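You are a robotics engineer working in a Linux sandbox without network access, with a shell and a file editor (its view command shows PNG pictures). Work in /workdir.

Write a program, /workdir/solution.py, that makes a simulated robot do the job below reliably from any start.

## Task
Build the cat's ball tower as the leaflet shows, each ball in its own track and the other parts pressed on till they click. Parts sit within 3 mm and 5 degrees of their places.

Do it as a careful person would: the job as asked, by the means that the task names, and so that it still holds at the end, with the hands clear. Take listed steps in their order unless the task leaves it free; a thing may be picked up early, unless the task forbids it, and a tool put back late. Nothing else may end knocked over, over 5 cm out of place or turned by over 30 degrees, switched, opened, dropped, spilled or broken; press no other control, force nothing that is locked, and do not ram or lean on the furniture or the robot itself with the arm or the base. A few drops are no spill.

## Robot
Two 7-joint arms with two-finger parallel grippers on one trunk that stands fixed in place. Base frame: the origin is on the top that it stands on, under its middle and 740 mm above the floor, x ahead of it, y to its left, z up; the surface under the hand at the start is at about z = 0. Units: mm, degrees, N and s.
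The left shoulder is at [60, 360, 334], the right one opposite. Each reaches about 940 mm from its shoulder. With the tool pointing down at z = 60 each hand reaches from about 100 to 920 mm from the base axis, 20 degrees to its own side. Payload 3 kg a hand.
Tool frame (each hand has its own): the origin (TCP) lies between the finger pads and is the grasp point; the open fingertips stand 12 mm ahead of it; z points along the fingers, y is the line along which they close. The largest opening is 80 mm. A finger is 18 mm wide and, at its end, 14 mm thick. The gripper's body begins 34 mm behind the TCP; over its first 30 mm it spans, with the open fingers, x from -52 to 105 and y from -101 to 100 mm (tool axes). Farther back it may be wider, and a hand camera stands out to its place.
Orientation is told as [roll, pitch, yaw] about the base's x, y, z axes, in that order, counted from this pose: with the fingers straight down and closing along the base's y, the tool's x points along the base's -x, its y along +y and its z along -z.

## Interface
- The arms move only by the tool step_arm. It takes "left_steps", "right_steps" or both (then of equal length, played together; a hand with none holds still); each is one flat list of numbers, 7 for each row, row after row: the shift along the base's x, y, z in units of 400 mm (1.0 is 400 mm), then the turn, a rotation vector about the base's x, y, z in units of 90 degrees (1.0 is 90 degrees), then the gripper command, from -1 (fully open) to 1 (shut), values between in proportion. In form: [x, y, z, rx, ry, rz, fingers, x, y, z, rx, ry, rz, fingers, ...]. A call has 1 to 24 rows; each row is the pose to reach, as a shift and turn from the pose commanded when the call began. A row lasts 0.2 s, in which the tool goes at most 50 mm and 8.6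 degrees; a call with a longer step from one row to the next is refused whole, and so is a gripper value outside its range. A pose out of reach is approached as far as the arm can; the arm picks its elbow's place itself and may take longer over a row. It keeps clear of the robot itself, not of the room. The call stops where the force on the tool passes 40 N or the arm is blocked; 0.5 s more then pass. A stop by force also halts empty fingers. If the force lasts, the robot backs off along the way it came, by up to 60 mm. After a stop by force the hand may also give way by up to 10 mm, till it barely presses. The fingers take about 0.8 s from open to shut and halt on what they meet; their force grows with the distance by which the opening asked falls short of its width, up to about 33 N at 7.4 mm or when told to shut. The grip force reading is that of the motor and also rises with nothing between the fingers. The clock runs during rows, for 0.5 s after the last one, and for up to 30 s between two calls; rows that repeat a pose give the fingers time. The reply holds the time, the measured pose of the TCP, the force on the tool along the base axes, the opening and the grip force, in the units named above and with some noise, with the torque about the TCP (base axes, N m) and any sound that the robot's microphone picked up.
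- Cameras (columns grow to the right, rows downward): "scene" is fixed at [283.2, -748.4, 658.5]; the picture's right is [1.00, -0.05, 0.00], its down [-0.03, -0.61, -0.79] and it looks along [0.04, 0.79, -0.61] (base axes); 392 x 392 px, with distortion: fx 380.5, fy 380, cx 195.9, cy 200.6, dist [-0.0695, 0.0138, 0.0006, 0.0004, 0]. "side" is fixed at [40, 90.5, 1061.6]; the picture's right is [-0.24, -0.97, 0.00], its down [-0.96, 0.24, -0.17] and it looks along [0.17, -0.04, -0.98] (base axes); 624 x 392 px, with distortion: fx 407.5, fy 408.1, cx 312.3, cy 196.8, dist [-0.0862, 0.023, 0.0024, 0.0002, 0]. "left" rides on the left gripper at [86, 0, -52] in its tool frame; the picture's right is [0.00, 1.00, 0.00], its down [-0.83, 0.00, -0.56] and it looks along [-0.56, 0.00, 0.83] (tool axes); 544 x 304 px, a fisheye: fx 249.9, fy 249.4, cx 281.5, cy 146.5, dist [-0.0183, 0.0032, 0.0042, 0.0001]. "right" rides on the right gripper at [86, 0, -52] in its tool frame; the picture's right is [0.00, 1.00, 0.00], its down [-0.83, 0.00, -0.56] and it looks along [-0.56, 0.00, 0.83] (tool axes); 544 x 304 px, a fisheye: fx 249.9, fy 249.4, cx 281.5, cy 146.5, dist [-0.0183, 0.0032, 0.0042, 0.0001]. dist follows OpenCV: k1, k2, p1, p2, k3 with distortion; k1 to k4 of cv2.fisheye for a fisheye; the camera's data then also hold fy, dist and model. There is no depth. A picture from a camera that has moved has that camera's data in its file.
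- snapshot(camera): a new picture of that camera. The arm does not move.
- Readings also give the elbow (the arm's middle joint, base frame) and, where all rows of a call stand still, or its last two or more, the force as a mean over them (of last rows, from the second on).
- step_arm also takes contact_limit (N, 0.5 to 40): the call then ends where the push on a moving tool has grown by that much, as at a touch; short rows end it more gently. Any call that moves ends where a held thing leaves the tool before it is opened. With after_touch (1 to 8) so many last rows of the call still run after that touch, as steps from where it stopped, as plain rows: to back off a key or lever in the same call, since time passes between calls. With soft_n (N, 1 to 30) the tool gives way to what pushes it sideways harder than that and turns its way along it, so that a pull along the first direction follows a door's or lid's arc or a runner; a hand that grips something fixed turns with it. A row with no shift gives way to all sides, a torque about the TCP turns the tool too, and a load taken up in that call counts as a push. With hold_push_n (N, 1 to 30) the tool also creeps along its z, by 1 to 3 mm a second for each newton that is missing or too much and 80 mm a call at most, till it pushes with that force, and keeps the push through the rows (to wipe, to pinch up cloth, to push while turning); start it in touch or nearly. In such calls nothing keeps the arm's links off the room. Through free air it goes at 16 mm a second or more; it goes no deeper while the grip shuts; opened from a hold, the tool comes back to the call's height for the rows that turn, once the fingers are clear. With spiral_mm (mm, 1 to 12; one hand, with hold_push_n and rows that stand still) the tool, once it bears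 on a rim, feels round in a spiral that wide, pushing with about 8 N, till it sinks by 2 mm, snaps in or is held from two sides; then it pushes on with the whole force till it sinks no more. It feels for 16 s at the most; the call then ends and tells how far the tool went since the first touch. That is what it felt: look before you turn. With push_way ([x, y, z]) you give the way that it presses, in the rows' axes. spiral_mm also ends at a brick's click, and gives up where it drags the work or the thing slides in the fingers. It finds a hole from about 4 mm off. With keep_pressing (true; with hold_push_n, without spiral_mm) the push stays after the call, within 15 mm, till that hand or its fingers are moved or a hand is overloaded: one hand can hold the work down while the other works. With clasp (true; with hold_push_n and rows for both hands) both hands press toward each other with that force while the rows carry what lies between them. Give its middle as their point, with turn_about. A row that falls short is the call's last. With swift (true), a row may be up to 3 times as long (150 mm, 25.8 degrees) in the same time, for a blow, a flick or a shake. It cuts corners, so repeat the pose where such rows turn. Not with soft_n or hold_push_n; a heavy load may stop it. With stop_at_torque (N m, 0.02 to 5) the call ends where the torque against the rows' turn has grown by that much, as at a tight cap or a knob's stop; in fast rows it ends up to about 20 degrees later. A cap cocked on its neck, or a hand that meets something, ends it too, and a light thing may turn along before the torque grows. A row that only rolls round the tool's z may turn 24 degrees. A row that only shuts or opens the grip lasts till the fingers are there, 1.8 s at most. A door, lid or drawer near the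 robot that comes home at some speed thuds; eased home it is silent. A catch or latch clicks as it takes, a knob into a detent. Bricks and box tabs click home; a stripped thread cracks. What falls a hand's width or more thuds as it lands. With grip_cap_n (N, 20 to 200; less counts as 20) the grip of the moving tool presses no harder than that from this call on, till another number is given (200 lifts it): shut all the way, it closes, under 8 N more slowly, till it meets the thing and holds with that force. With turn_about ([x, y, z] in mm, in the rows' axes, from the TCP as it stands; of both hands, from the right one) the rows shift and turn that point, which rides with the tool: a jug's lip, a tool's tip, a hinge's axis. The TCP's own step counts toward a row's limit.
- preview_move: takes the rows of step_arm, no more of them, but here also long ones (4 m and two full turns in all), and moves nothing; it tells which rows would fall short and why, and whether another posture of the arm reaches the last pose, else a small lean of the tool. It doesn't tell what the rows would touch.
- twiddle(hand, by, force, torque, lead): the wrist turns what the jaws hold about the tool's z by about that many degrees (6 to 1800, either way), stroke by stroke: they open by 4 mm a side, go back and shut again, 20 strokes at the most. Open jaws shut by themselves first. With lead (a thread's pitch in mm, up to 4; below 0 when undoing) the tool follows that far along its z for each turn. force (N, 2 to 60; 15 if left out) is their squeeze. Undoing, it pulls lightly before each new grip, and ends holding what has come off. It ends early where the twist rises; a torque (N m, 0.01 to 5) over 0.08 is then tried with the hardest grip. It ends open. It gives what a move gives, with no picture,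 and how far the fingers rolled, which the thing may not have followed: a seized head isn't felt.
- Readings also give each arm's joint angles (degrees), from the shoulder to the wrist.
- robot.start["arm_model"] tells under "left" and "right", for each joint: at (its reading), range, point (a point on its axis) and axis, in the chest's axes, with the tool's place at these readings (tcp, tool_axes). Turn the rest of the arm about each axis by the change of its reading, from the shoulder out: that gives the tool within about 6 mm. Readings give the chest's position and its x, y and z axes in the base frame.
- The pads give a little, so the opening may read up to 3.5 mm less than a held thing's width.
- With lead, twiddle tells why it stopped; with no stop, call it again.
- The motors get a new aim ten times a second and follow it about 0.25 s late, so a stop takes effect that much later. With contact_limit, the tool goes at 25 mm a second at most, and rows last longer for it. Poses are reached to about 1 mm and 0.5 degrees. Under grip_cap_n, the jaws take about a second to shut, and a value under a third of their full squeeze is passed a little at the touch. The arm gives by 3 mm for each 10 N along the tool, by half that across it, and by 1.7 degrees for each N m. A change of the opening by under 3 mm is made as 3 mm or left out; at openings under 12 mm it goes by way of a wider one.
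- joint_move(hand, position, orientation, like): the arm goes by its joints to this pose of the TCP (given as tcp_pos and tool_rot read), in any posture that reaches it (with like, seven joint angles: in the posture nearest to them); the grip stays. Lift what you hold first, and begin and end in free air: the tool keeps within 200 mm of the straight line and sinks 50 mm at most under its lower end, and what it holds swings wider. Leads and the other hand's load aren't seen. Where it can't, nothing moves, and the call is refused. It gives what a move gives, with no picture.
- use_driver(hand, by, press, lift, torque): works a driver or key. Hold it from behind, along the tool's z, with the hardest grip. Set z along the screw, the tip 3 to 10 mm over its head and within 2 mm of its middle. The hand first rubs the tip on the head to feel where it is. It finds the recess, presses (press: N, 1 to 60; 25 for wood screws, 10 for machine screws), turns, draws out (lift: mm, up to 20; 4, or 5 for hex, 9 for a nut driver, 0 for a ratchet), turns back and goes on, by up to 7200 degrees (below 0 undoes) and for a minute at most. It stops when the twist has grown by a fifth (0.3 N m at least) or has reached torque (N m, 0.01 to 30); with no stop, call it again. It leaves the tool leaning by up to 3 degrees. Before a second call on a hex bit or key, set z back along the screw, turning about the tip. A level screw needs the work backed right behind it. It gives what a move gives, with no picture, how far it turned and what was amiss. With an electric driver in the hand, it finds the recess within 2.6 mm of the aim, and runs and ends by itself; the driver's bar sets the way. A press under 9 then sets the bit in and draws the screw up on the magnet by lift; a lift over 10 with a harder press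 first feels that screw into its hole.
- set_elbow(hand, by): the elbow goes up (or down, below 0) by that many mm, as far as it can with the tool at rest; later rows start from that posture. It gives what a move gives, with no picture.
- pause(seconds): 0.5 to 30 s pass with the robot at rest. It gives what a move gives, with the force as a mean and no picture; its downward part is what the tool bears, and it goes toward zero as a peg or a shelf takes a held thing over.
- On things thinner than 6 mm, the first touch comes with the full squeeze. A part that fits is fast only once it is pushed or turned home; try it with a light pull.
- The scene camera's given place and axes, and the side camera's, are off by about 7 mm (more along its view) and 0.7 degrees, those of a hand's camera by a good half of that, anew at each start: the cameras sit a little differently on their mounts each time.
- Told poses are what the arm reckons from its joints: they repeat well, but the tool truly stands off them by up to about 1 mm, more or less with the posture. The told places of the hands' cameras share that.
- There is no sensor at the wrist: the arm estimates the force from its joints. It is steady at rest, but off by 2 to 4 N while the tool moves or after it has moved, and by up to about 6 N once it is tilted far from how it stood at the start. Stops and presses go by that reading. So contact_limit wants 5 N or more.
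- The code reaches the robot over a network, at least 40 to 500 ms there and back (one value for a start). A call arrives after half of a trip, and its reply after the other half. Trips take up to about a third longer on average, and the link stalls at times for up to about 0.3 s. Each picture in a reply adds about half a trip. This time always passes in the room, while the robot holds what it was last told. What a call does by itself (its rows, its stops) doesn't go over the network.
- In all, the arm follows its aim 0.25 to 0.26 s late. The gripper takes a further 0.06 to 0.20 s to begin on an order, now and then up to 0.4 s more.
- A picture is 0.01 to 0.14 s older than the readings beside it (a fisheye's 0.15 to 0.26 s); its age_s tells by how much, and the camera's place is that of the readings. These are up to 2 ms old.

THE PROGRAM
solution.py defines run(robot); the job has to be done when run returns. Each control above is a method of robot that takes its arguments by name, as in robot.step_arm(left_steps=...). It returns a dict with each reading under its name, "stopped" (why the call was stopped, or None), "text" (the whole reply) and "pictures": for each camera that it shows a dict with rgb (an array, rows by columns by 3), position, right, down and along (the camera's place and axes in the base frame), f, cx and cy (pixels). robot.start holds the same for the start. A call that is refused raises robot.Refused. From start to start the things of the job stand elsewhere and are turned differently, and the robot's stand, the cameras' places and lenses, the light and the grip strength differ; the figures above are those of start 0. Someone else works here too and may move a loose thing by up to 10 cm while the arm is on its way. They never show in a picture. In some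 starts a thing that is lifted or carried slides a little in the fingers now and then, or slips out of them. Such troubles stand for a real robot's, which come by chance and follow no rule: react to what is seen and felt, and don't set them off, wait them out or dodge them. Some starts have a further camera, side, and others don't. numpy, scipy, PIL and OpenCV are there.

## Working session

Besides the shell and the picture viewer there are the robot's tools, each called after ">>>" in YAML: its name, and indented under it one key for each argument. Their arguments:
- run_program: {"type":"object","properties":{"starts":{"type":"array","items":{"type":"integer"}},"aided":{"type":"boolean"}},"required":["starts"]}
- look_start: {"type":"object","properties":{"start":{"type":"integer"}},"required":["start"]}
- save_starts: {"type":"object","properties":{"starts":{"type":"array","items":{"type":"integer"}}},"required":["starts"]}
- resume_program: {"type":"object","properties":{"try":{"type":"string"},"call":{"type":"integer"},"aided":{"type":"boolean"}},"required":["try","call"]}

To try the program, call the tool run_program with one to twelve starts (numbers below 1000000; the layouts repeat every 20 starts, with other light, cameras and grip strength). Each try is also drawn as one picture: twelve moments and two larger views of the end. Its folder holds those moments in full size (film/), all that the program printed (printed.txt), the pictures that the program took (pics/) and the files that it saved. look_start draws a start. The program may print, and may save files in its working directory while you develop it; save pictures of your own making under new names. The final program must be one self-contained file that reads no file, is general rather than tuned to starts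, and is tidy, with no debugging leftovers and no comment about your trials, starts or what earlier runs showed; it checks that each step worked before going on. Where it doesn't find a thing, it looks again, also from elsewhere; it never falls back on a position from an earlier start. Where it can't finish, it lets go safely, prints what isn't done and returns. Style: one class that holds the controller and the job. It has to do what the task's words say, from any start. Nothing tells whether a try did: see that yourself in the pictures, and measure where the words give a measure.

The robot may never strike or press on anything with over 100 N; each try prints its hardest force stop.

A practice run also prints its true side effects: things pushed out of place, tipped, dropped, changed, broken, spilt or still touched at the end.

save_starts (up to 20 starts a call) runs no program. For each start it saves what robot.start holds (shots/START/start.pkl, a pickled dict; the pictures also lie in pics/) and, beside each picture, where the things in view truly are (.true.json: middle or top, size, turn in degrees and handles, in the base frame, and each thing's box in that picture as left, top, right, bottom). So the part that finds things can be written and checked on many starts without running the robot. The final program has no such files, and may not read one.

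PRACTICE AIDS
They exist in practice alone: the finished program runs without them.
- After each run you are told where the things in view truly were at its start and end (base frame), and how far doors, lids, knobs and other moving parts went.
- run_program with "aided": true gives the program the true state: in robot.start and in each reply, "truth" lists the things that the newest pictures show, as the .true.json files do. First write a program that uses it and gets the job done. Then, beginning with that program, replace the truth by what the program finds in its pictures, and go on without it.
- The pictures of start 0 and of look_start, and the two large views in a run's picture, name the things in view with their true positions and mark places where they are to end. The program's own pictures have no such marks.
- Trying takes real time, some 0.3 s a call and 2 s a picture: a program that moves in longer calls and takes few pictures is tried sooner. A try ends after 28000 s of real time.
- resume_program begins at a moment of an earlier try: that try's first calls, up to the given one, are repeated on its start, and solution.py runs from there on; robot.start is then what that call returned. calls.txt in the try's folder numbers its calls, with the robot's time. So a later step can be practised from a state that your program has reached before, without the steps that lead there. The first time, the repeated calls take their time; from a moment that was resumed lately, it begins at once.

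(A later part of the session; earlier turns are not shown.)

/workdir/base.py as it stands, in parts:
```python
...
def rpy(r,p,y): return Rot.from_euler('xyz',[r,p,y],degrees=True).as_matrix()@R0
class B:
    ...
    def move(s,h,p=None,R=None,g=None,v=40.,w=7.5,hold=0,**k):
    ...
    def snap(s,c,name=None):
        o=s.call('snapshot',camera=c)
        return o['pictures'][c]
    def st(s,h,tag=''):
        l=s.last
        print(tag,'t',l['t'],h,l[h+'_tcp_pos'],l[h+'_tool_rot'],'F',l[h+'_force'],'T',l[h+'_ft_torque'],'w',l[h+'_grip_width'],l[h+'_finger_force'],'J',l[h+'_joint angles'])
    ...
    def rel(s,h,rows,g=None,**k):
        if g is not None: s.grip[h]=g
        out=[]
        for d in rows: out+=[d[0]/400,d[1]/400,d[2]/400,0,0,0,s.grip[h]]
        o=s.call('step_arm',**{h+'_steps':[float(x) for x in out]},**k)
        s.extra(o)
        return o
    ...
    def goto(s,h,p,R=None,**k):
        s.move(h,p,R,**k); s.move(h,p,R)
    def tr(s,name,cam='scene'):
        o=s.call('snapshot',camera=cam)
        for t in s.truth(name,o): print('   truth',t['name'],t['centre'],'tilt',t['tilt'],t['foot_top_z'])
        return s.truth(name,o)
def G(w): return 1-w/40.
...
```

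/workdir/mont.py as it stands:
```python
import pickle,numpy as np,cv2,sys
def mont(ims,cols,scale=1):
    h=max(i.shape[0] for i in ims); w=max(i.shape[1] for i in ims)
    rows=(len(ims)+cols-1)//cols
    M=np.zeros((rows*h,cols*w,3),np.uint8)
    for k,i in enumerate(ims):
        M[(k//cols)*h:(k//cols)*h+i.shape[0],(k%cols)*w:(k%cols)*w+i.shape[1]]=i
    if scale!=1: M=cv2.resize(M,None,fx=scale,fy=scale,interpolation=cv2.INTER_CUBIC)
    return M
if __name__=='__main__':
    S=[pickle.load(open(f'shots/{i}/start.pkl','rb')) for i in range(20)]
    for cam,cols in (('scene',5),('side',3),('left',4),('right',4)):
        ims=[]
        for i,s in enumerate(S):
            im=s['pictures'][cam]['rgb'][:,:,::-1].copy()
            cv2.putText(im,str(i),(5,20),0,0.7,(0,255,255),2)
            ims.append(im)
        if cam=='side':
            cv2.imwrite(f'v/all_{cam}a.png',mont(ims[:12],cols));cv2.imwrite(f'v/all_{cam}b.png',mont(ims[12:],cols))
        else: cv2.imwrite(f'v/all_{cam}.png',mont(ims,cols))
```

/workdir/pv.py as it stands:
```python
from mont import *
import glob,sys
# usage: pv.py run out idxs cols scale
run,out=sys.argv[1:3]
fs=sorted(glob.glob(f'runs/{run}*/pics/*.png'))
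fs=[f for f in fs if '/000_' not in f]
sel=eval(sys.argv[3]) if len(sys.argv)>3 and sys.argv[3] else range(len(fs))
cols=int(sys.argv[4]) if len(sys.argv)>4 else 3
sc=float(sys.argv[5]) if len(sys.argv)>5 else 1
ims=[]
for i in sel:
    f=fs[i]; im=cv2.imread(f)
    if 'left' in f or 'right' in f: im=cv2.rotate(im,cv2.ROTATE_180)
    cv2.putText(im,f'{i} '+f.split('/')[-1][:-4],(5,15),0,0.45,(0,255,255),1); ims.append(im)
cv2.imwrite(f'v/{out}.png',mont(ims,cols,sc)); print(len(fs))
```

```bash
cd /workdir; head -42 runs/006_start7/printed.txt | sed 's/ J \[.*//' | cut -c1-170; python3 pv.py 006 a "" 4 0.7
```

```text
closed t 50.0 left [286.7, 205.6, 25.9] [0.0, 25.0, 0.1] F [-0.6, -0.7, 0.5] T [0.19, -0.24, -0.03] w 30.4 32.0
   >> ["stopped in row 10 (left hand): the force on the tool changed by as much as was asked; the commanded pose now lies on the row's line, as far along as the tool got"
touch t 58.6 left [336.4, 69.8, 80.5] [0.0, 0.0, -60.2] F [-1.0, 0.3, 1.2] T [0.13, -0.17, 0.22] w 30.4 31.3
 t 60.5 left [336.3, 70.3, 81.4] [0.0, 0.1, -60.2] F [-1.1, 1.5, 1.4] T [0.03, -0.12, 0.04] w 38.2 0.0
   truth track ball [329.0, 80.0, 33.0] tilt 16 [13.0, 53.0]
   truth track ball [337.0, 69.0, 77.0] tilt 24 [56.0, 99.0]
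   truth track ball [290.0, 355.0, 22.0] tilt 0 [6.0, 38.0]
 t 68.1 right [465.6, -361.3, 36.3] [0.0, 0.0, 0.0] F [-3.3, 1.5, 3.2] T [-0.13, -0.3, -0.12] w 80.0 0.0
closed t 70.0 right [465.6, -361.3, 36.3] [0.0, 0.0, 0.0] F [-3.2, 1.3, 4.3] T [-0.12, -0.34, -0.12] w 43.7 32.2
 t 72.8 right [505.7, -360.7, 193.0] [0.0, 0.0, 0.0] F [-2.4, -0.4, -0.2] T [0.02, -0.25, -0.09] w 44.1 31.9
   truth upper ball track [506.0, -361.0, 189.0] tilt 0 [161.0, 217.0]
 t 77.2 right [369.6, 11.0, 153.4] [0.1, 0.3, 49.9] F [-3.7, 0.1, 0.1] T [0.19, -0.44, 0.05] w 44.1 32.0
   truth upper ball track [370.0, 11.0, 149.0] tilt 0 [121.0, 178.0]
   >> ["stopped in row 12 (right hand): the force on the tool changed by as much as was asked; the commanded pose now lies on the row's line, as far along as the tool got
touch t 80.3 right [369.9, 10.9, 133.8] [0.1, 0.1, 49.9] F [-1.0, -1.3, 3.4] T [0.32, -0.16, -0.01] w 44.1 32.2
   truth upper ball track [370.0, 11.0, 130.0] tilt 0 [101.0, 158.0]
push t 82.9 right [369.9, 11.0, 133.3] [-0.1, -0.1, 49.9] F [-7.1, -8.2, 23.3] T [0.26, -0.11, -0.01] w 44.1 31.5
   truth upper ball track [370.0, 11.0, 129.0] tilt 0 [101.0, 157.0]
 t 85.4 right [369.9, 11.0, 133.6] [0.0, -0.2, 49.9] F [-2.2, -1.4, 1.9] T [0.34, -0.1, 0.05] w 80.0 0.1
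   truth upper ball track [370.0, 11.0, 129.0] tilt 0 [101.0, 157.0]
closed t 93.9 left [290.0, 355.1, 25.4] [-0.1, 24.9, 0.0] F [-0.9, 0.1, 1.2] T [0.22, -0.08, 0.16] w 30.4 31.6
   >> ["stopped in row 10 (left hand): the force on the tool changed by as much as was asked; the commanded pose now lies on the row's line, as far along as the tool got"
touch t 102.3 left [343.5, 58.7, 125.9] [-0.1, 0.2, -60.0] F [-0.3, 1.3, 1.4] T [-0.01, -0.06, 0.34] w 30.4 32.2
 t 104.2 left [343.6, 58.7, 126.8] [-0.1, 0.2, -60.0] F [-0.1, 1.1, 1.5] T [0.01, 0.02, 0.28] w 38.2 0.1
   truth track ball [325.0, 97.0, 33.0] tilt 23 [10.0, 57.0]
   truth track ball [334.0, 88.0, 77.0] tilt 28 [53.0, 101.0]
   truth track ball [309.0, -7.0, 91.0] tilt 63 [69.0, 114.0]
 t 112.2 right [320.8, -269.2, 32.0] [0.0, 29.9, 19.9] F [-6.1, 0.6, 0.3] T [-0.19, -0.57, 0.14] w 80.0 0.1
closed t 113.8 right [322.3, -268.9, 35.0] [0.0, 29.7, 19.9] F [-2.9, 3.4, 10.9] T [-0.19, -0.26, 0.07] w 38.6 32.4
 t 116.8 right [360.8, -269.1, 232.7] [-0.2, 30.1, 19.9] F [-1.2, 0.1, 0.0] T [0.0, -0.26, -0.06] w 38.6 31.8
   truth tower roof [360.0, -270.0, 219.0] tilt 0 [201.0, 238.0]
 t 121.1 right [370.5, 11.1, 194.1] [0.3, 30.1, 90.2] F [-1.6, 0.9, 1.7] T [0.04, -0.36, 0.22] w 38.6 32.3
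   truth tower roof [370.0, 10.0, 181.0] tilt 0 [163.0, 199.0]
   >> ["stopped in row 3 (right hand): the force on the tool changed by as much as was asked; the commanded pose now lies on the row's line, as far along as the tool got"
touch t 122.5 right [370.0, 10.8, 191.9] [0.3, 30.1, 90.2] F [-4.9, -0.3, 4.3] T [0.09, -0.62, 0.26] w 38.6 31.7
   truth tower roof [370.0, 9.0, 179.0] tilt 0 [161.0, 197.0]
push t 125.1 right [371.2, 12.0, 191.0] [0.7, 29.4, 90.3] F [-4.2, -2.8, 21.7] T [0.0, 0.02, 0.18] w 38.2 32.2
   truth tower roof [371.0, 11.0, 178.0] tilt 3 [155.0, 201.0]
 t 127.1 right [371.3, 12.0, 191.0] [0.6, 29.4, 90.2] F [-0.2, 0.8, 0.9] T [-0.19, -0.13, 0.02] w 80.0 0.0
   truth tower roof [397.0, -162.0, 25.0] tilt 148 [-33.0, 84.0]
 t 135.6 right [301.6, -400.8, 97.0] [0.0, 40.0, -0.2] F [-4.9, 0.6, 3.0] T [-0.09, -0.63, 0.04] w 49.9 0.1
closed t 137.0 right [301.6, -400.7, 96.9] [0.0, 40.0, 0.3] F [-5.0, 1.9, 2.1] T [-0.2, -0.63, 0.08] w 12.5 32.3
26
```

View /workdir/v/a.png

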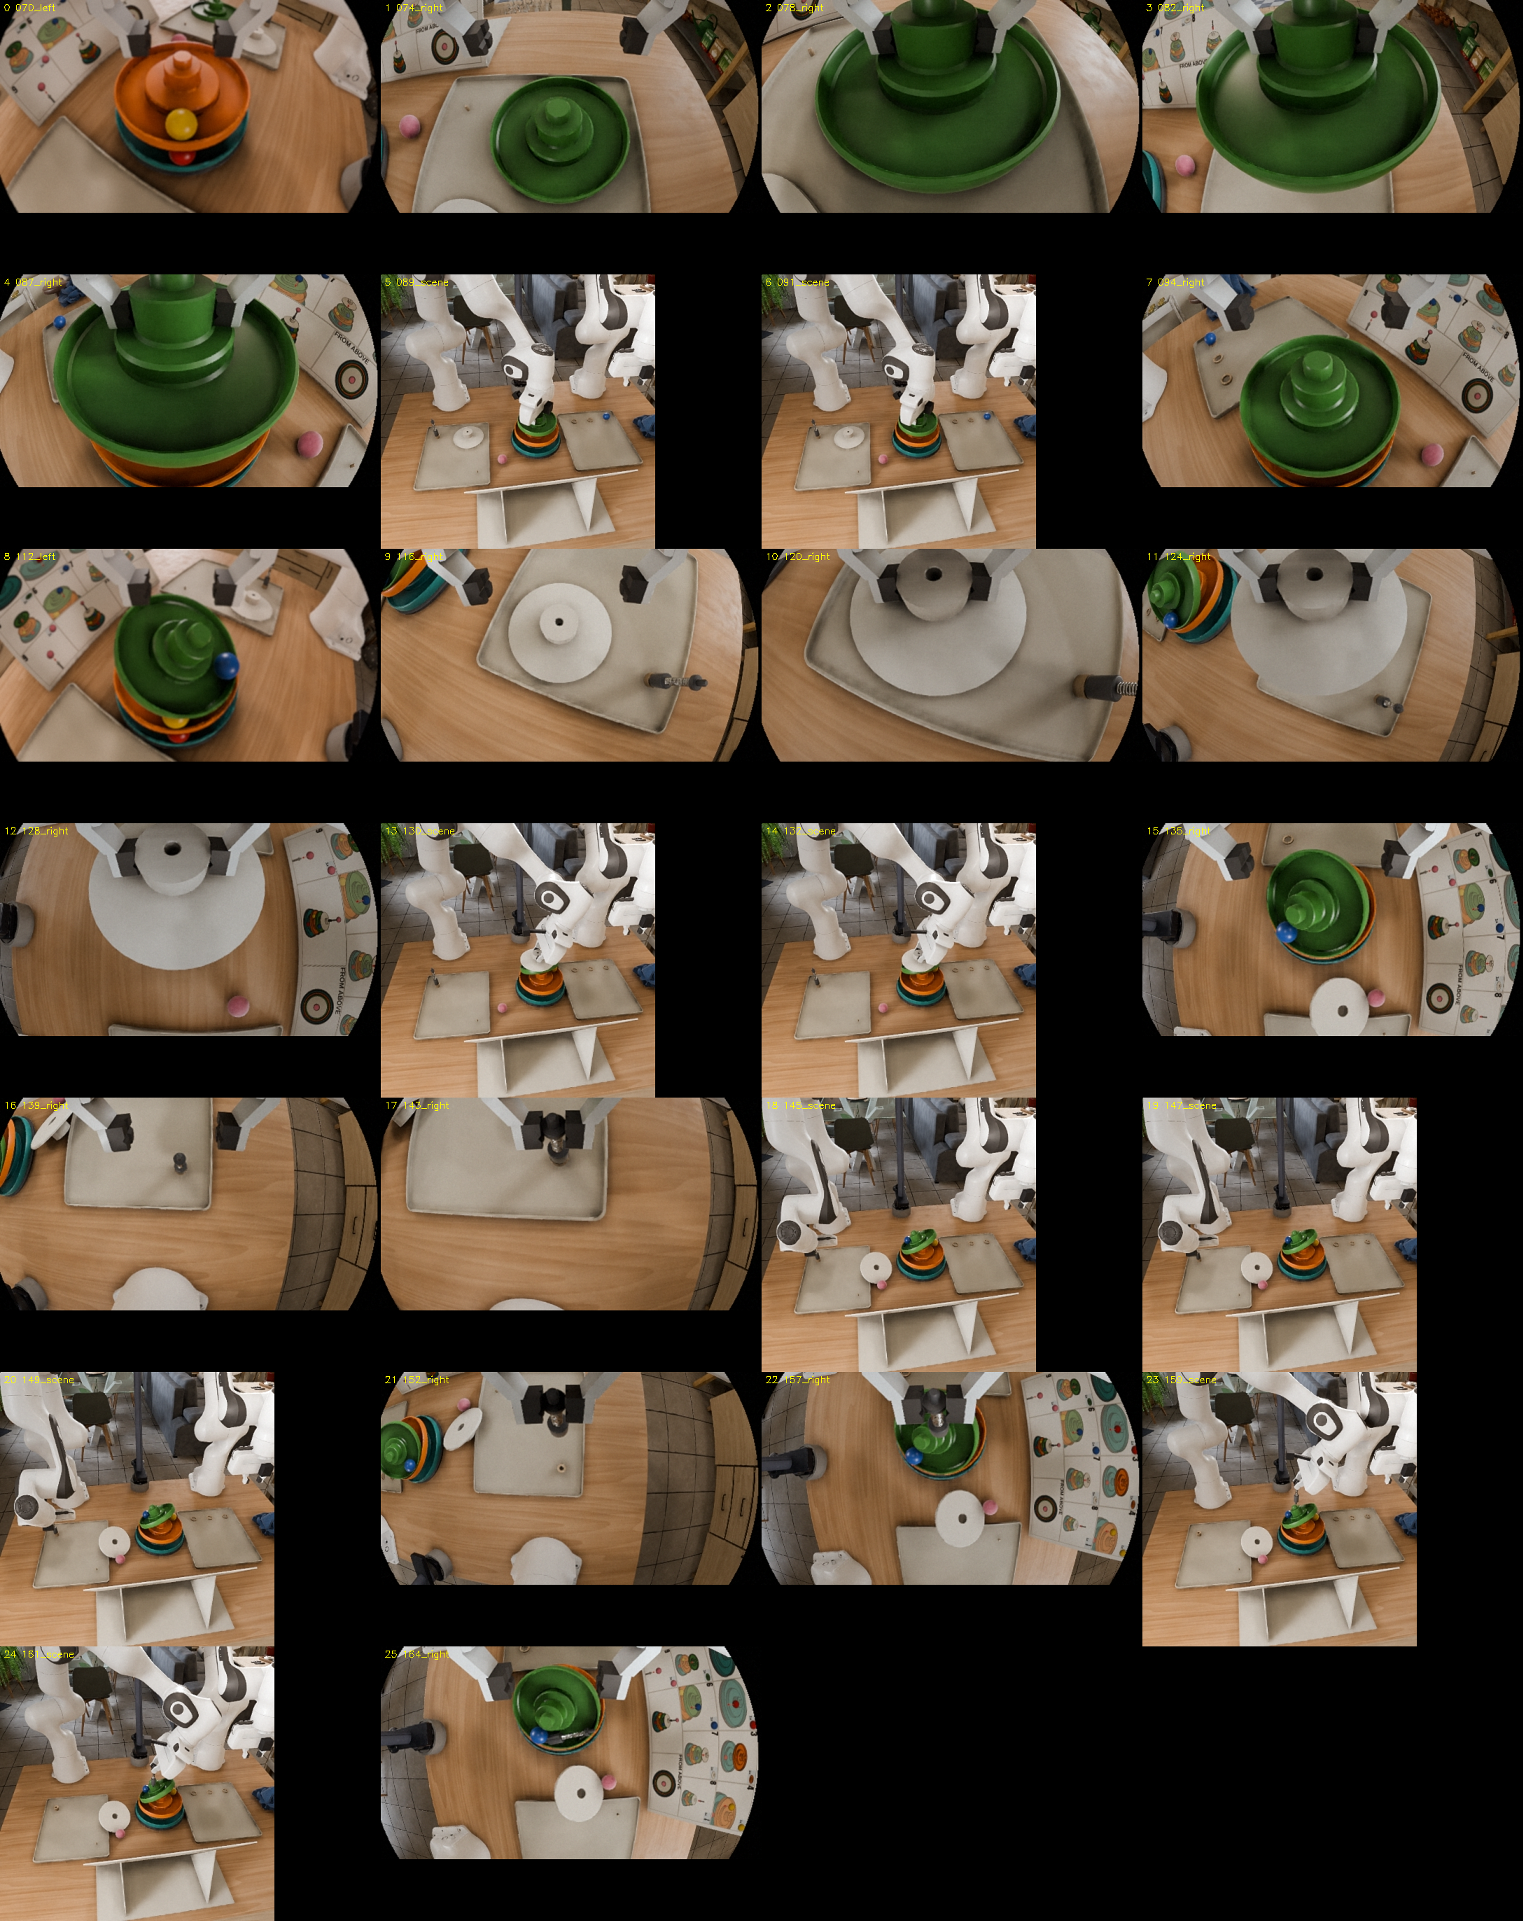

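```bash
cd /workdir; awk '$2>80 && $2<108' runs/006_start7/calls.txt | tr '\n' ';'; cat > exp6.py <<'E'
def run(robot):
    b=B(robot); h='left'; b.grip[h]=G(38)
    b.st(h); b.snap(h); b.tr('upper ball track'); b.tr('cat tower base')
    for i in range(6):
        b.rel(h,[[0,0,4]]); b.st(h); b.tr('upper ball track',h)
E
cat base.py exp6.py > solution.py
```

```text
74 80.3 s step_arm;75 80.3 s snapshot;76 82.9 s step_arm;77 83.0 s snapshot;78 85.4 s step_arm;79 86.6 s step_arm;80 86.6 s snapshot;81 88.8 s step_arm;82 90.6 s step_arm;83 91.7 s step_arm;84 92.5 s step_arm;85 93.9 s step_arm;86 95.4 s step_arm;87 98.0 s step_arm;88 98.9 s step_arm;89 99.7 s step_arm;90 102.3 s step_arm;91 103.0 s step_arm;92 104.2 s step_arm;93 105.4 s step_arm;94 105.4 s snapshot;
```

>>> resume_program:
  try: "006_start7"
  call: 92
  aided: true

```text
start 7: the program ran to its end; ended at 110 s after 15 calls; force stops 0; side effects: none; picture: runs/007_start7/film.png
truly, at the start (base frame, mm): cat tower base middle [370.0, 10.0, 34.0], turned -90.0 degrees; track ball middle [289.0, 280.0, 22.0], turned -91.0 degrees; track ball middle [287.0, 205.0, 22.0], turned -91.0 degrees; track ball middle [290.0, 355.0, 22.0], turned -91.0 degrees; middle ball track middle [444.0, 287.0, 32.0], turned -91.0 degrees; upper ball track middle [466.0, -361.0, 32.0], turned -92.0 degrees; tower roof middle [320.0, -269.0, 22.0], turned -92.0 degrees; spring stalk middle [301.0, -401.0, 58.0], turned -92.0 degrees; felt pompom middle [463.0, -137.0, 17.0], turned -146.0 degrees; first cat tower tray middle [393.0, 268.0, 6.0], turned -91.0 degrees; second cat tower tray middle [399.0, -319.0, 9.0], turned -92.0 degrees; cat tower leaflet middle [684.0, -27.0, 133.0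], turned -90.0 degrees; blue t-shirt middle [399.0, 555.0, 39.0], its own corners (two of the hem, then the upper outer ends) [[403.0, 478.0, 7.0], [372.0, 561.0, 2.0], [499.0, 575.0, 1.0], [327.0, 499.0, 3.0]], the middle of its top edge [474.0, 616.0, 7.0], 15% lying open
truly, at the end (base frame, mm): cat tower base middle [369.0, 11.0, 34.0], turned -90.0 degrees; track ball middle [329.0, 80.0, 33.0], turned -151.0 degrees; track ball middle [337.0, 69.0, 77.0], turned -151.0 degrees; track ball middle [344.0, 57.0, 122.0], turned -151.0 degrees; middle ball track middle [369.0, 11.0, 84.0], turned -121.0 degrees; upper ball track middle [370.0, 11.0, 129.0], turned -43.0 degrees; tower roof middle [320.0, -269.0, 22.0], turned -92.0 degrees; spring stalk middle [301.0, -401.0, 58.0], turned -92.0 degrees; felt pompom middle [463.0, -137.0, 17.0], turned -146.0 degrees; second cat tower tray middle [399.0, -319.0, 9.0], turned -92.0 degrees; first cat tower tray middle [393.0, 268.0, 6.0], turned -91.0 degrees; cat tower leaflet middle [684.0, -27.0, 133.0], turned -90.0 degrees
 t 104.2 left [343.5, 58.5, 126.2] [-0.1, 0.3, -60.0] F [-1.5, 0.5, 0.1] T [0.11, -0.15, 0.1] w 38.2 0.1 J [11.9, 1.9, 34.4, 153.7, -2.5, 25.1, -11.5]
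   truth upper ball track [370.0, 11.0, 129.0] tilt 0 [101.0, 157.0]
   truth cat tower base [369.0, 11.0, 34.0] tilt 0 [0.0, 68.0]
 t 105.3 left [343.5, 58.5, 129.9] [0.0, 0.2, -60.0] F [-1.6, 0.1, 0.4] T [0.13, -0.15, 0.17] w 38.2 0.0 J [11.9, 1.1, 34.6, 153.7, -1.4, 25.7, -12.2]
   truth upper ball track [370.0, 11.0, 129.0] tilt 0 [101.0, 157.0]
 t 106.1 left [343.3, 58.7, 134.2] [-0.1, 0.2, -60.0] F [-1.3, -0.5, 0.0] T [0.04, -0.08, -0.14] w 38.2 0.1 J [12.0, 0.2, 34.7, 153.7, -0.2, 26.4, -13.1]
   truth upper ball track [370.0, 11.0, 129.0] tilt 0 [101.0, 157.0]
 t 107.0 left [343.3, 58.6, 137.7] [-0.1, 0.2, -60.0] F [-1.4, 0.1, 1.1] T [0.01, -0.12, -0.07] w 38.2 0.2 J [12.1, -0.6, 34.8, 153.7, 0.7, 27.0, -13.8]
   truth upper ball track [370.0, 11.0, 129.0] tilt 0 [101.0, 157.0]
 t 107.8 left [343.4, 58.8, 142.0] [-0.1, 0.3, -60.0] F [-1.1, -0.4, 0.5] T [0.07, -0.19, -0.18] w 38.2 0.1 J [12.3, -1.5, 34.8, 153.7, 1.8, 27.8, -14.6]
   truth upper ball track [370.0, 11.0, 129.0] tilt 0 [101.0, 157.0]
 t 108.7 left [343.6, 58.8, 145.6] [-0.1, 0.2, -60.0] F [-2.2, 0.2, 0.7] T [0.1, -0.32, -0.24] w 38.2 0.0 J [12.4, -2.2, 34.8, 153.6, 2.7, 28.4, -15.2]
   truth upper ball track [370.0, 11.0, 129.0] tilt 0 [101.0, 157.0]
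 t 109.6 left [343.2, 59.2, 149.9] [-0.1, 0.3, -60.0] F [-0.5, 1.0, 0.7] T [-0.01, -0.13, 0.04] w 38.2 0.1 J [12.6, -3.1, 34.8, 153.6, 3.6, 29.3, -15.9]
   truth upper ball track [370.0, 11.0, 129.0] tilt 0 [101.0, 157.0]
```

```bash
cd /workdir; cat > exp6.py <<'E'
def run(robot):
    b=B(robot); h='left'; b.grip[h]=G(38)
    b.st(h)
    o=b.rel(h,[[0,0,30],[0,0,60],[0,0,100]]); b.st(h); print(o[h+'_elbow']); b.tr('upper ball track',h); b.tr('cat tower base',h)
E
cat base.py exp6.py > solution.py; sed -n 1,100p runs/006_start7/printed.txt | grep -n "left" | cut -c1-220
```

```text
1:closed t 50.0 left [286.7, 205.6, 25.9] [0.0, 25.0, 0.1] F [-0.6, -0.7, 0.5] T [0.19, -0.24, -0.03] w 30.4 32.0 J [6.4, 14.0, 21.6, 161.3, 13.8, 28.5, 15.1]
2:   >> ["stopped in row 10 (left hand): the force on the tool changed by as much as was asked; the commanded pose now lies on the row's line, as far along as the tool got"]
3:touch t 58.6 left [336.4, 69.8, 80.5] [0.0, 0.0, -60.2] F [-1.0, 0.3, 1.2] T [0.13, -0.17, 0.22] w 30.4 31.3 J [14.9, 9.9, 27.9, 155.2, -16.2, 16.7, -2.2]
4: t 60.5 left [336.3, 70.3, 81.4] [0.0, 0.1, -60.2] F [-1.1, 1.5, 1.4] T [0.03, -0.12, 0.04] w 38.2 0.0 J [14.8, 9.7, 28.1, 155.2, -15.8, 16.9, -2.4]
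21:closed t 93.9 left [290.0, 355.1, 25.4] [-0.1, 24.9, 0.0] F [-0.9, 0.1, 1.2] T [0.22, -0.08, 0.16] w 30.4 31.6 J [-13.6, 10.7, 12.4, 167.0, -5.6, 27.6, 4.6]
22:   >> ["stopped in row 10 (left hand): the force on the tool changed by as much as was asked; the commanded pose now lies on the row's line, as far along as the tool got"]
23:touch t 102.3 left [343.5, 58.7, 125.9] [-0.1, 0.2, -60.0] F [-0.3, 1.3, 1.4] T [-0.01, -0.06, 0.34] w 30.4 32.2 J [11.9, 1.9, 34.4, 153.7, -2.5, 24.9, -11.5]
24: t 104.2 left [343.6, 58.7, 126.8] [-0.1, 0.2, -60.0] F [-0.1, 1.1, 1.5] T [0.01, 0.02, 0.28] w 38.2 0.1 J [11.9, 1.7, 34.4, 153.7, -2.3, 25.1, -11.6]
```

>>> resume_program:
  try: "006_start7"
  call: 92
  aided: true

```text
start 7: the program ran to its end; ended at 106 s after 3 calls; force stops 0; side effects: none; picture: runs/008_start7/film.png
truly, at the start (base frame, mm): cat tower base middle [370.0, 10.0, 34.0], turned -90.0 degrees; track ball middle [289.0, 280.0, 22.0], turned -91.0 degrees; track ball middle [287.0, 205.0, 22.0], turned -91.0 degrees; track ball middle [290.0, 355.0, 22.0], turned -91.0 degrees; middle ball track middle [444.0, 287.0, 32.0], turned -91.0 degrees; upper ball track middle [466.0, -361.0, 32.0], turned -92.0 degrees; tower roof middle [320.0, -269.0, 22.0], turned -92.0 degrees; spring stalk middle [301.0, -401.0, 58.0], turned -92.0 degrees; felt pompom middle [463.0, -137.0, 17.0], turned -146.0 degrees; first cat tower tray middle [393.0, 268.0, 6.0], turned -91.0 degrees; second cat tower tray middle [399.0, -319.0, 9.0], turned -92.0 degrees; cat tower leaflet middle [684.0, -27.0, 133.0], turned -90.0 degrees; blue t-shirt middle [399.0, 555.0, 39.0], its own corners (two of the hem, then the upper outer ends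) [[403.0, 478.0, 7.0], [372.0, 561.0, 2.0], [499.0, 575.0, 1.0], [327.0, 499.0, 3.0]], the middle of its top edge [474.0, 616.0, 7.0], 15% lying open
truly, at the end (base frame, mm): cat tower base middle [369.0, 30.0, 34.0], turned -91.0 degrees; track ball middle [325.0, 97.0, 33.0], turned -129.0 degrees; track ball middle [334.0, 88.0, 77.0], turned -129.0 degrees; track ball middle [373.0, -31.0, 116.0], turned 4.0 degrees; middle ball track middle [369.0, 30.0, 84.0], turned -121.0 degrees; upper ball track middle [361.0, 22.0, 134.0], turned -45.0 degrees; tower roof middle [320.0, -269.0, 22.0], turned -92.0 degrees; spring stalk middle [301.0, -401.0, 58.0], turned -92.0 degrees; felt pompom middle [463.0, -137.0, 17.0], turned -146.0 degrees; second cat tower tray middle [399.0, -319.0, 9.0], turned -92.0 degrees; first cat tower tray middle [393.0, 269.0, 6.0], turned -91.0 degrees; cat tower leaflet middle [684.0, -27.0, 133.0], turned -90.0 degrees
 t 104.2 left [343.5, 58.5, 126.2] [-0.1, 0.3, -60.0] F [-1.5, 0.5, 0.1] T [0.11, -0.15, 0.1] w 38.2 0.1 J [11.9, 1.9, 34.4, 153.7, -2.5, 25.1, -11.5]
 t 105.4 left [343.1, 59.0, 226.1] [-0.1, 0.2, -60.0] F [-1.0, 0.7, -0.1] T [0.19, -0.25, 0.12] w 38.2 0.0 J [15.2, -16.0, 32.4, 150.9, 12.4, 43.6, -22.5]
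[28.9, 323.0, 657.1]
   truth upper ball track [361.0, 22.0, 134.0] tilt 21 [80.0, 188.0]
   truth cat tower base [369.0, 30.0, 34.0] tilt 0 [0.0, 68.0]
```

```bash
cd /workdir; cat > exp7.py <<'E'
def run(robot):
    b=B(robot); h='right'; b.grip[h]=1
    base=np.array([370,10.8,0]); 
    b.st(h)
    def press(name):
        for i in range(4):
            o=b.rel(h,[[0,0,-1]]*3); b.st(h,'more')
            if 'snap' in o['text'] or 'click' in o['text']: break
        b.tr(name)
    press('upper ball track')
    b.rel(h,[[0,0,3],[0,0,6]]); b.st(h)
    b.rel(h,[[0,0,0]]*2,g=-1); b.st(h)
    b.move(h,[370,10,220],v=10); b.move(h,[400,-330,260],rpy(0,0,0))
    def ball(p0,r,z):
        h='left'; p0=np.array(p0,float)
        R=rpy(0,25,0)
        b.move(h,p0+[0,0,100],R,g=G(56)); b.goto(h,p0+[0,0,7],R)
        b.rel(h,[[0,0,0]]*2,g=1); b.st(h,'closed')
        b.move(h,p0+[0,0,170])
        R=rpy(0,0,-60); p=base+r*R[:,0]; p[2]=z+70
        b.move(h,p,R); p[2]=z+15; b.goto(h,p,R,v=10)
        b.rel(h,[[0,0,-2*i] for i in range(1,14)],contact_limit=6); b.st(h,'touch')
        b.rel(h,[[0,0,1]]*1); b.rel(h,[[0,0,0]]*2,g=G(36)); b.st(h)
        p[2]=z+30; b.move(h,p,v=4);p[2]=z+90; b.move(h,p,v=15); b.tr('track ball',h)
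        b.move(h,[400,450,330],rpy(0,0,0))
    def put(h,name,c,gz,R1,R2,z,w=80,dz=22):
        b.move(h,[c[0],c[1],gz+100],R1,g=G(w)); b.snap(h)
        b.goto(h,[c[0],c[1],gz],R1,v=10); b.st(h); 
        b.rel(h,[[0,0,0]]*2,g=1); b.st(h,'closed');b.snap(h)
        b.move(h,[c[0],c[1],gz+40],v=5)
        b.move(h,[c[0]+20,c[1],z+60]); b.st(h); b.tr(name,h)
        b.move(h,[base[0],base[1],z+60],R2,v=30); 
        b.goto(h,[base[0],base[1],z+dz],R2,v=10); b.st(h); b.tr(name,h)
        b.rel(h,[[0,0,-1.5*i] for i in range(1,24)],contact_limit=7); b.st(h,'touch'); b.tr(name)
        o=b.rel(h,[[0,0,0]]*10,hold_push_n=30,push_way=[0,0,-1]); b.st(h,'push'); b.tr(name)
        if 'snap' not in o['text']: press(name)
        b.rel(h,[[0,0,0]]*2,g=G(w)); b.st(h)
        b.rel(h,[[0,0,5*i] for i in range(1,16)]); b.tr(name,h)
        b.move(h,[400,-300,z+90],rpy(0,0,0))
    ball([290,355,22],53,126)
    put('right','tower roof',[320,-269],37,rpy(0,30,20),rpy(0,30,90),177)
    put('right','spring stalk',[301,-401],97,rpy(0,40,0),rpy(0,40,90),259,w=50)
    put('right','felt pompom',[463,-137],19,rpy(0,0,0),rpy(0,0,50),280,w=60)
E
cat base.py exp7.py > solution.py
```

```text
(no output)
```

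>>> resume_program:
  try: "006_start7"
  call: 76
  aided: true

```text
start 7: the program ran to its end; ended at 214 s after 92 calls; force stops 0; side effects: none; picture: runs/009_start7/film.png
truly, at the start (base frame, mm): cat tower base middle [370.0, 10.0, 34.0], turned -90.0 degrees; track ball middle [289.0, 280.0, 22.0], turned -91.0 degrees; track ball middle [287.0, 205.0, 22.0], turned -91.0 degrees; track ball middle [290.0, 355.0, 22.0], turned -91.0 degrees; middle ball track middle [444.0, 287.0, 32.0], turned -91.0 degrees; upper ball track middle [466.0, -361.0, 32.0], turned -92.0 degrees; tower roof middle [320.0, -269.0, 22.0], turned -92.0 degrees; spring stalk middle [301.0, -401.0, 58.0], turned -92.0 degrees; felt pompom middle [463.0, -137.0, 17.0], turned -146.0 degrees; first cat tower tray middle [393.0, 268.0, 6.0], turned -91.0 degrees; second cat tower tray middle [399.0, -319.0, 9.0], turned -92.0 degrees; cat tower leaflet middle [684.0, -27.0, 133.0], turned -90.0 degrees; blue t-shirt middle [399.0, 555.0, 39.0], its own corners (two of the hem, then the upper outer ends) [[403.0, 478.0, 7.0], [372.0, 561.0, 2.0], [499.0, 575.0, 1.0], [327.0, 499.0, 3.0]], the middle of its top edge [474.0, 616.0, 7.0], 15% lying open
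truly, at the end (base frame, mm): cat tower base middle [370.0, 11.0, 34.0], turned -90.0 degrees; track ball middle [330.0, 80.0, 33.0], turned -151.0 degrees; track ball middle [339.0, 68.0, 77.0], turned -151.0 degrees; track ball middle [342.0, 55.0, 121.0], turned -154.0 degrees; middle ball track middle [370.0, 11.0, 84.0], turned -121.0 degrees; upper ball track middle [370.0, 11.0, 128.0], turned -42.0 degrees; tower roof middle [370.0, 11.0, 162.0], turned -21.0 degrees; spring stalk middle [370.0, 11.0, 220.0], turned -2.0 degrees; felt pompom middle [446.0, 381.0, 20.0], turned -27.0 degrees; blue t-shirt middle [399.0, 555.0, 39.0], its own corners (two of the hem, then the upper outer ends) [[403.0, 478.0, 7.0], [372.0, 561.0, 2.0], [499.0, 575.0, 1.0], [327.0, 499.0, 3.0]], the middle of its top edge [474.0, 616.0, 7.0], 15% lying open; second cat tower tray middle [399.0, -319.0, 9.0], turned -92.0 degrees; first cat tower tray middle [393.0, 268.0, 6.0], turned -91.0 degrees
, 258.2] [-0.4, 40.2, 89.9] F [-2.3, -1.7, 2.6] T [0.2, -0.37, 0.17] w 49.5 0.0 J [34.7, 16.0, 25.9, 110.0, -24.9, 92.9, -20.9]
   truth spring stalk [370.0, 11.0, 220.0] tilt 0 [168.0, 271.0]
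 t 185.6 right [462.4, -137.7, 18.8] [-0.1, -0.4, 0.0] F [-1.0, 1.1, 1.7] T [-0.18, -0.09, 0.1] w 59.7 0.1 J [20.5, 25.7, 6.0, 142.2, -13.7, 12.2, 39.2]
closed t 187.0 right [462.3, -137.5, 18.7] [0.0, -0.3, 0.0] F [-2.1, 0.4, 1.4] T [-0.1, -0.22, 0.13] w 19.9 32.5 J [20.3, 25.8, 6.2, 142.2, -13.6, 12.2, 39.1]
 t 191.6 right [482.9, -136.9, 340.2] [0.0, -0.3, 0.0] F [-3.0, -0.6, 1.0] T [0.1, -0.29, -0.1] w 19.9 32.5 J [14.2, -12.6, 13.0, 131.2, 3.1, 60.9, 25.4]
   truth felt pompom [483.0, -137.0, 338.0] tilt 0 [321.0, 356.0]
 t 195.8 right [370.7, 10.9, 301.4] [0.3, 0.2, 50.1] F [-3.7, 1.4, 1.3] T [-0.11, -0.44, -0.05] w 19.9 31.6 J [27.9, -9.4, 21.5, 133.3, 4.5, 55.8, -3.5]
   truth felt pompom [371.0, 11.0, 300.0] tilt 1 [283.0, 317.0]
   >> ["stopped in row 10 (right hand): the force on the tool changed by as much as was asked; the commanded pose now lies on the row's line, as far along as the tool got"]
touch t 198.5 right [369.8, 10.4, 289.5] [0.3, 0.2, 50.1] F [-4.5, 1.4, 3.4] T [-0.11, -0.51, 0.05] w 19.9 31.9 J [27.9, -8.6, 21.7, 134.4, 4.2, 53.9, -3.2]
   truth felt pompom [370.0, 11.0, 288.0] tilt 1 [270.0, 305.0]
push t 201.2 right [370.8, 11.9, 288.8] [0.2, -0.4, 50.1] F [-6.2, -0.7, 28.9] T [-0.1, -0.43, 0.02] w 19.5 32.0 J [27.9, -8.5, 21.7, 134.6, 4.2, 53.1, -3.2]
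   truth felt pompom [371.0, 12.0, 288.0] tilt 4 [269.0, 306.0]
more t 202.4 right [370.9, 12.1, 288.7] [0.1, -0.4, 50.1] F [-6.0, -0.5, 31.1] T [-0.09, -0.41, 0.04] w 19.5 31.6 J [27.9, -8.5, 21.7, 134.6, 4.1, 53.0, -3.2]
more t 203.6 right [371.0, 12.3, 288.7] [0.1, -0.4, 50.1] F [-6.4, -1.0, 33.3] T [-0.1, -0.4, 0.05] w 19.5 32.3 J [27.9, -8.5, 21.7, 134.5, 4.1, 53.0, -3.2]
more t 204.8 right [371.8, 12.6, 288.5] [0.1, -0.5, 50.1] F [-5.2, 0.6, 33.9] T [-0.13, -0.44, 0.05] w 19.5 31.8 J [27.9, -8.4, 21.7, 134.5, 4.0, 52.8, -3.1]
more t 205.9 right [372.0, 13.0, 288.0] [0.1, -0.7, 50.1] F [-3.9, 2.9, 34.1] T [-0.21, -0.49, 0.06] w 19.5 32.0 J [27.9, -8.3, 21.8, 134.6, 4.0, 52.6, -3.1]
   truth felt pompom [372.0, 14.0, 287.0] tilt 11 [266.0, 309.0]
 t 207.9 right [371.5, 13.8, 288.4] [0.2, -0.7, 50.1] F [-4.7, 3.7, 3.4] T [-0.09, -0.39, -0.02] w 60.1 1.4 J [27.9, -8.3, 21.8, 134.5, 4.1, 52.7, -3.0]
   >> ['heard: thud, thud']
   truth felt pompom [445.0, 381.0, 20.0] tilt 152 [-6.0, 46.0]
```

```bash
cd /workdir; head -24 runs/009_start7/printed.txt | sed 's/ J \[.*//; s/the force on the tool changed.*//' | cut -c1-170
```

```text
 t 83.0 right [369.6, 10.8, 132.4] [0.0, -0.2, 49.9] F [-8.8, -7.6, 24.8] T [0.2, -0.23, 0.07] w 44.1 31.8
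more t 84.2 right [369.6, 10.9, 132.4] [0.0, -0.2, 49.9] F [-9.4, -8.4, 27.5] T [0.22, -0.21, 0.08] w 44.1 31.5
more t 85.4 right [369.6, 10.9, 132.4] [0.0, -0.3, 50.0] F [-10.1, -9.3, 30.1] T [0.21, -0.21, 0.07] w 44.1 31.9
more t 86.5 right [369.7, 11.0, 132.3] [0.0, -0.3, 50.0] F [-10.9, -10.1, 32.5] T [0.22, -0.22, 0.06] w 44.1 31.7
more t 87.7 right [369.7, 11.0, 132.3] [0.0, -0.3, 50.0] F [-11.5, -10.9, 35.2] T [0.22, -0.22, 0.08] w 44.1 32.3
   truth upper ball track [370.0, 11.0, 128.0] tilt 0 [100.0, 156.0]
 t 88.8 right [369.8, 11.0, 132.3] [0.0, -0.4, 50.0] F [-7.6, -6.4, 20.1] T [0.29, -0.32, 0.07] w 44.1 31.7
 t 90.5 right [369.6, 10.8, 132.3] [0.0, -0.4, 50.0] F [-2.0, 0.7, 2.7] T [0.11, -0.26, 0.04] w 80.0 0.0
closed t 100.5 left [290.2, 354.7, 29.1] [0.0, 25.2, 0.0] F [-1.4, -0.1, 0.3] T [0.23, -0.15, 0.18] w 30.4 31.9
   >> ["stopped in row 7 (left hand): 
touch t 108.9 left [343.0, 57.4, 132.3] [0.3, 0.2, -60.0] F [-1.2, 0.9, 0.0] T [0.1, -0.22, -0.02] w 30.4 32.9
 t 110.9 left [343.3, 56.7, 133.5] [0.3, 0.2, -60.0] F [-2.7, 1.4, 0.7] T [-0.02, -0.35, 0.05] w 35.5 0.1
   truth track ball [330.0, 80.0, 33.0] tilt 16 [13.0, 53.0]
   truth track ball [337.0, 69.0, 77.0] tilt 24 [56.0, 99.0]
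   truth track ball [342.0, 55.0, 121.0] tilt 38 [97.0, 145.0]
 t 122.3 right [320.0, -268.4, 36.7] [-0.3, 30.3, 20.0] F [-4.4, -1.6, 1.5] T [0.14, -0.58, 0.09] w 80.0 0.1
closed t 123.8 right [319.9, -268.5, 37.1] [-0.3, 30.3, 20.0] F [-5.2, 0.1, 1.2] T [-0.04, -0.62, 0.14] w 38.2 32.0
 t 127.7 right [339.5, -268.6, 237.4] [-0.2, 30.4, 20.1] F [-4.4, 0.1, -1.5] T [-0.02, -0.43, -0.02] w 38.2 32.1
   truth tower roof [340.0, -269.0, 222.0] tilt 0 [204.0, 240.0]
 t 132.4 right [369.6, 11.1, 199.7] [-0.1, 30.0, 89.7] F [-1.9, 0.5, 1.7] T [0.18, -0.39, 0.17] w 38.2 31.8
   truth tower roof [369.0, 11.0, 185.0] tilt 0 [166.0, 203.0]
   >> ["stopped in row 17 (right hand): 
touch t 136.5 right [369.6, 10.8, 178.7] [-0.2, 30.1, 90.1] F [-3.2, 0.1, 2.9] T [0.09, -0.37, 0.19] w 38.2 32.7
   truth tower roof [370.0, 11.0, 164.0] tilt 0 [145.0, 182.0]
```

```bash
cd /workdir; sed -n 25,44p runs/009_start7/printed.txt | sed 's/ J \[.*//; s/the force on the tool changed.*//' | cut -c1-170; awk '$2>185 && $2<202' runs/009_start7/calls.txt | tr '\n' ';'
cat > exp8.py <<'E'
def run(robot):
    b=B(robot); h='right'; b.grip[h]=1
    b.st(h); b.snap(h)
    b.move(h,[400,-150,420],rpy(0,0,50))
    b.move(h,[380,-150,420],rpy(0,-70,90)); b.st(h); b.snap(h); b.tr('felt pompom',h)
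    b.move('left',[380,20,380],rpy(0,-40,-90)); b.st('left'); b.snap('left')
    b.move('left',[380,-50,400],rpy(0,-50,-90)); b.st('left'); b.snap('left')
E
cat base.py exp8.py > solution.py
```

```text
   >> ['heard: snap']
push t 139.2 right [369.9, 10.7, 177.3] [-0.1, 30.1, 90.0] F [-9.7, -9.3, 29.3] T [0.09, -0.56, 0.25] w 38.2 32.3
   truth tower roof [370.0, 11.0, 162.0] tilt 0 [144.0, 181.0]
 t 141.1 right [369.8, 10.6, 177.3] [-0.3, 30.0, 89.9] F [-2.2, 1.3, 0.9] T [-0.06, -0.37, 0.2] w 80.0 0.0
   truth tower roof [370.0, 11.0, 162.0] tilt 0 [144.0, 180.0]
 t 153.3 right [300.9, -401.2, 97.2] [-0.1, 39.8, 0.0] F [-5.5, 0.1, 2.4] T [-0.09, -0.74, 0.01] w 49.9 0.1
closed t 154.7 right [301.0, -401.1, 97.2] [0.0, 40.3, 0.0] F [-4.2, 0.2, 2.6] T [-0.14, -0.6, -0.05] w 12.5 31.9
 t 158.5 right [320.7, -400.9, 319.6] [0.0, 40.3, 0.0] F [-3.2, 0.6, 0.5] T [-0.1, -0.44, -0.1] w 12.5 32.1
   truth spring stalk [321.0, -401.0, 280.0] tilt 1 [228.0, 331.0]
 t 164.1 right [370.0, 10.2, 282.1] [0.0, 40.4, 90.1] F [-2.7, 0.6, 1.7] T [-0.01, -0.4, 0.31] w 12.5 32.0
   truth spring stalk [370.0, 11.0, 242.0] tilt 1 [191.0, 294.0]
   >> ["stopped in row 17 (right hand): 
touch t 168.0 right [370.3, 11.0, 260.6] [0.0, 40.4, 90.1] F [-3.8, 0.7, 4.7] T [0.07, -0.45, 0.28] w 12.5 32.3
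   truth spring stalk [370.0, 11.0, 221.0] tilt 0 [170.0, 273.0]
   >> ['heard: snap']
push t 170.7 right [370.5, 12.1, 258.2] [-0.4, 40.3, 89.9] F [-7.6, -6.1, 28.6] T [0.21, -0.46, 0.3] w 12.5 32.1
   truth spring stalk [370.0, 12.0, 220.0] tilt 1 [168.0, 272.0]
 t 173.0 right [370.3, 11.7, 258.2] [-0.4, 40.2, 89.9] F [-2.3, -1.7, 2.6] T [0.2, -0.37, 0.17] w 49.5 0.0
   truth spring stalk [370.0, 11.0, 220.0] tilt 0 [168.0, 271.0]
 t 185.6 right [462.4, -137.7, 18.8] [-0.1, -0.4, 0.0] F [-1.0, 1.1, 1.7] T [-0.18, -0.09, 0.1] w 59.7 0.1
146 185.6 s step_arm;147 187.0 s step_arm;148 187.0 s snapshot;149 189.4 s step_arm;150 191.6 s step_arm;151 191.7 s snapshot;152 193.7 s step_arm;153 195.0 s step_arm;154 195.8 s step_arm;155 195.8 s snapshot;156 198.5 s step_arm;157 198.6 s snapshot;158 201.2 s step_arm;159 201.2 s snapshot;
```

>>> resume_program:
  try: "009_start7"
  call: 155
  aided: true

```text
start 7: the program ran to its end; ended at 205 s after 9 calls; force stops 0; side effects: cat pompom is still touched; picture: runs/010_start7/film.png
truly, at the start (base frame, mm): cat tower base middle [370.0, 10.0, 34.0], turned -90.0 degrees; track ball middle [289.0, 280.0, 22.0], turned -91.0 degrees; track ball middle [287.0, 205.0, 22.0], turned -91.0 degrees; track ball middle [290.0, 355.0, 22.0], turned -91.0 degrees; middle ball track middle [444.0, 287.0, 32.0], turned -91.0 degrees; upper ball track middle [466.0, -361.0, 32.0], turned -92.0 degrees; tower roof middle [320.0, -269.0, 22.0], turned -92.0 degrees; spring stalk middle [301.0, -401.0, 58.0], turned -92.0 degrees; felt pompom middle [463.0, -137.0, 17.0], turned -146.0 degrees; first cat tower tray middle [393.0, 268.0, 6.0], turned -91.0 degrees; second cat tower tray middle [399.0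, -319.0, 9.0], turned -92.0 degrees; cat tower leaflet middle [684.0, -27.0, 133.0], turned -90.0 degrees; blue t-shirt middle [399.0, 555.0, 39.0], its own corners (two of the hem, then the upper outer ends) [[403.0, 478.0, 7.0], [372.0, 561.0, 2.0], [499.0, 575.0, 1.0], [327.0, 499.0, 3.0]], the middle of its top edge [474.0, 616.0, 7.0], 15% lying open
truly, at the end (base frame, mm): cat tower base middle [370.0, 11.0, 34.0], turned -90.0 degrees; track ball middle [330.0, 80.0, 33.0], turned -151.0 degrees; track ball middle [342.0, 55.0, 121.0], turned -154.0 degrees; middle ball track middle [370.0, 11.0, 84.0], turned -121.0 degrees; upper ball track middle [370.0, 11.0, 128.0], turned -42.0 degrees; tower roof middle [370.0, 11.0, 162.0], turned -21.0 degrees; spring stalk middle [370.0, 11.0, 220.0], turned -4.0 degrees; felt pompom middle [380.0, -147.0, 419.0], turned -28.0 degrees; cat tower leaflet middle [684.0, -27.0, 133.0], turned -90.0 degrees
 t 195.9 right [370.4, 10.5, 301.6] [0.5, 0.2, 50.1] F [-3.0, 0.5, 2.5] T [-0.07, -0.42, -0.04] w 19.5 31.8 J [27.6, -9.5, 21.7, 133.4, 4.9, 55.8, -3.8]
 t 200.7 right [380.7, -149.6, 418.9] [0.5, -69.8, 89.1] F [-0.5, -2.1, 2.8] T [-0.15, 0.03, -0.08] w 19.5 31.9 J [56.6, -54.1, -39.4, 160.7, 48.6, 42.9, -98.3]
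   truth felt pompom [380.0, -147.0, 418.0] tilt 70 [389.0, 447.0]
 t 204.1 left [379.5, 19.9, 379.8] [-0.2, -39.9, -89.9] F [-2.7, 1.4, 1.9] T [0.21, -0.16, 0.24] w 79.6 0.1 J [43.1, -26.7, -2.6, 147.2, 45.8, 41.1, -80.1]
 t 205.1 left [380.5, -50.4, 400.3] [-0.1, -49.8, -90.0] F [-2.7, 0.3, 2.8] T [0.21, -0.41, 0.16] w 79.6 0.1 J [50.6, -19.9, -3.1, 140.9, 61.8, 34.8, -88.0]
```

```bash
cd /workdir; python3 pv.py 010 a "" 2 1.3
```

```text
6
```

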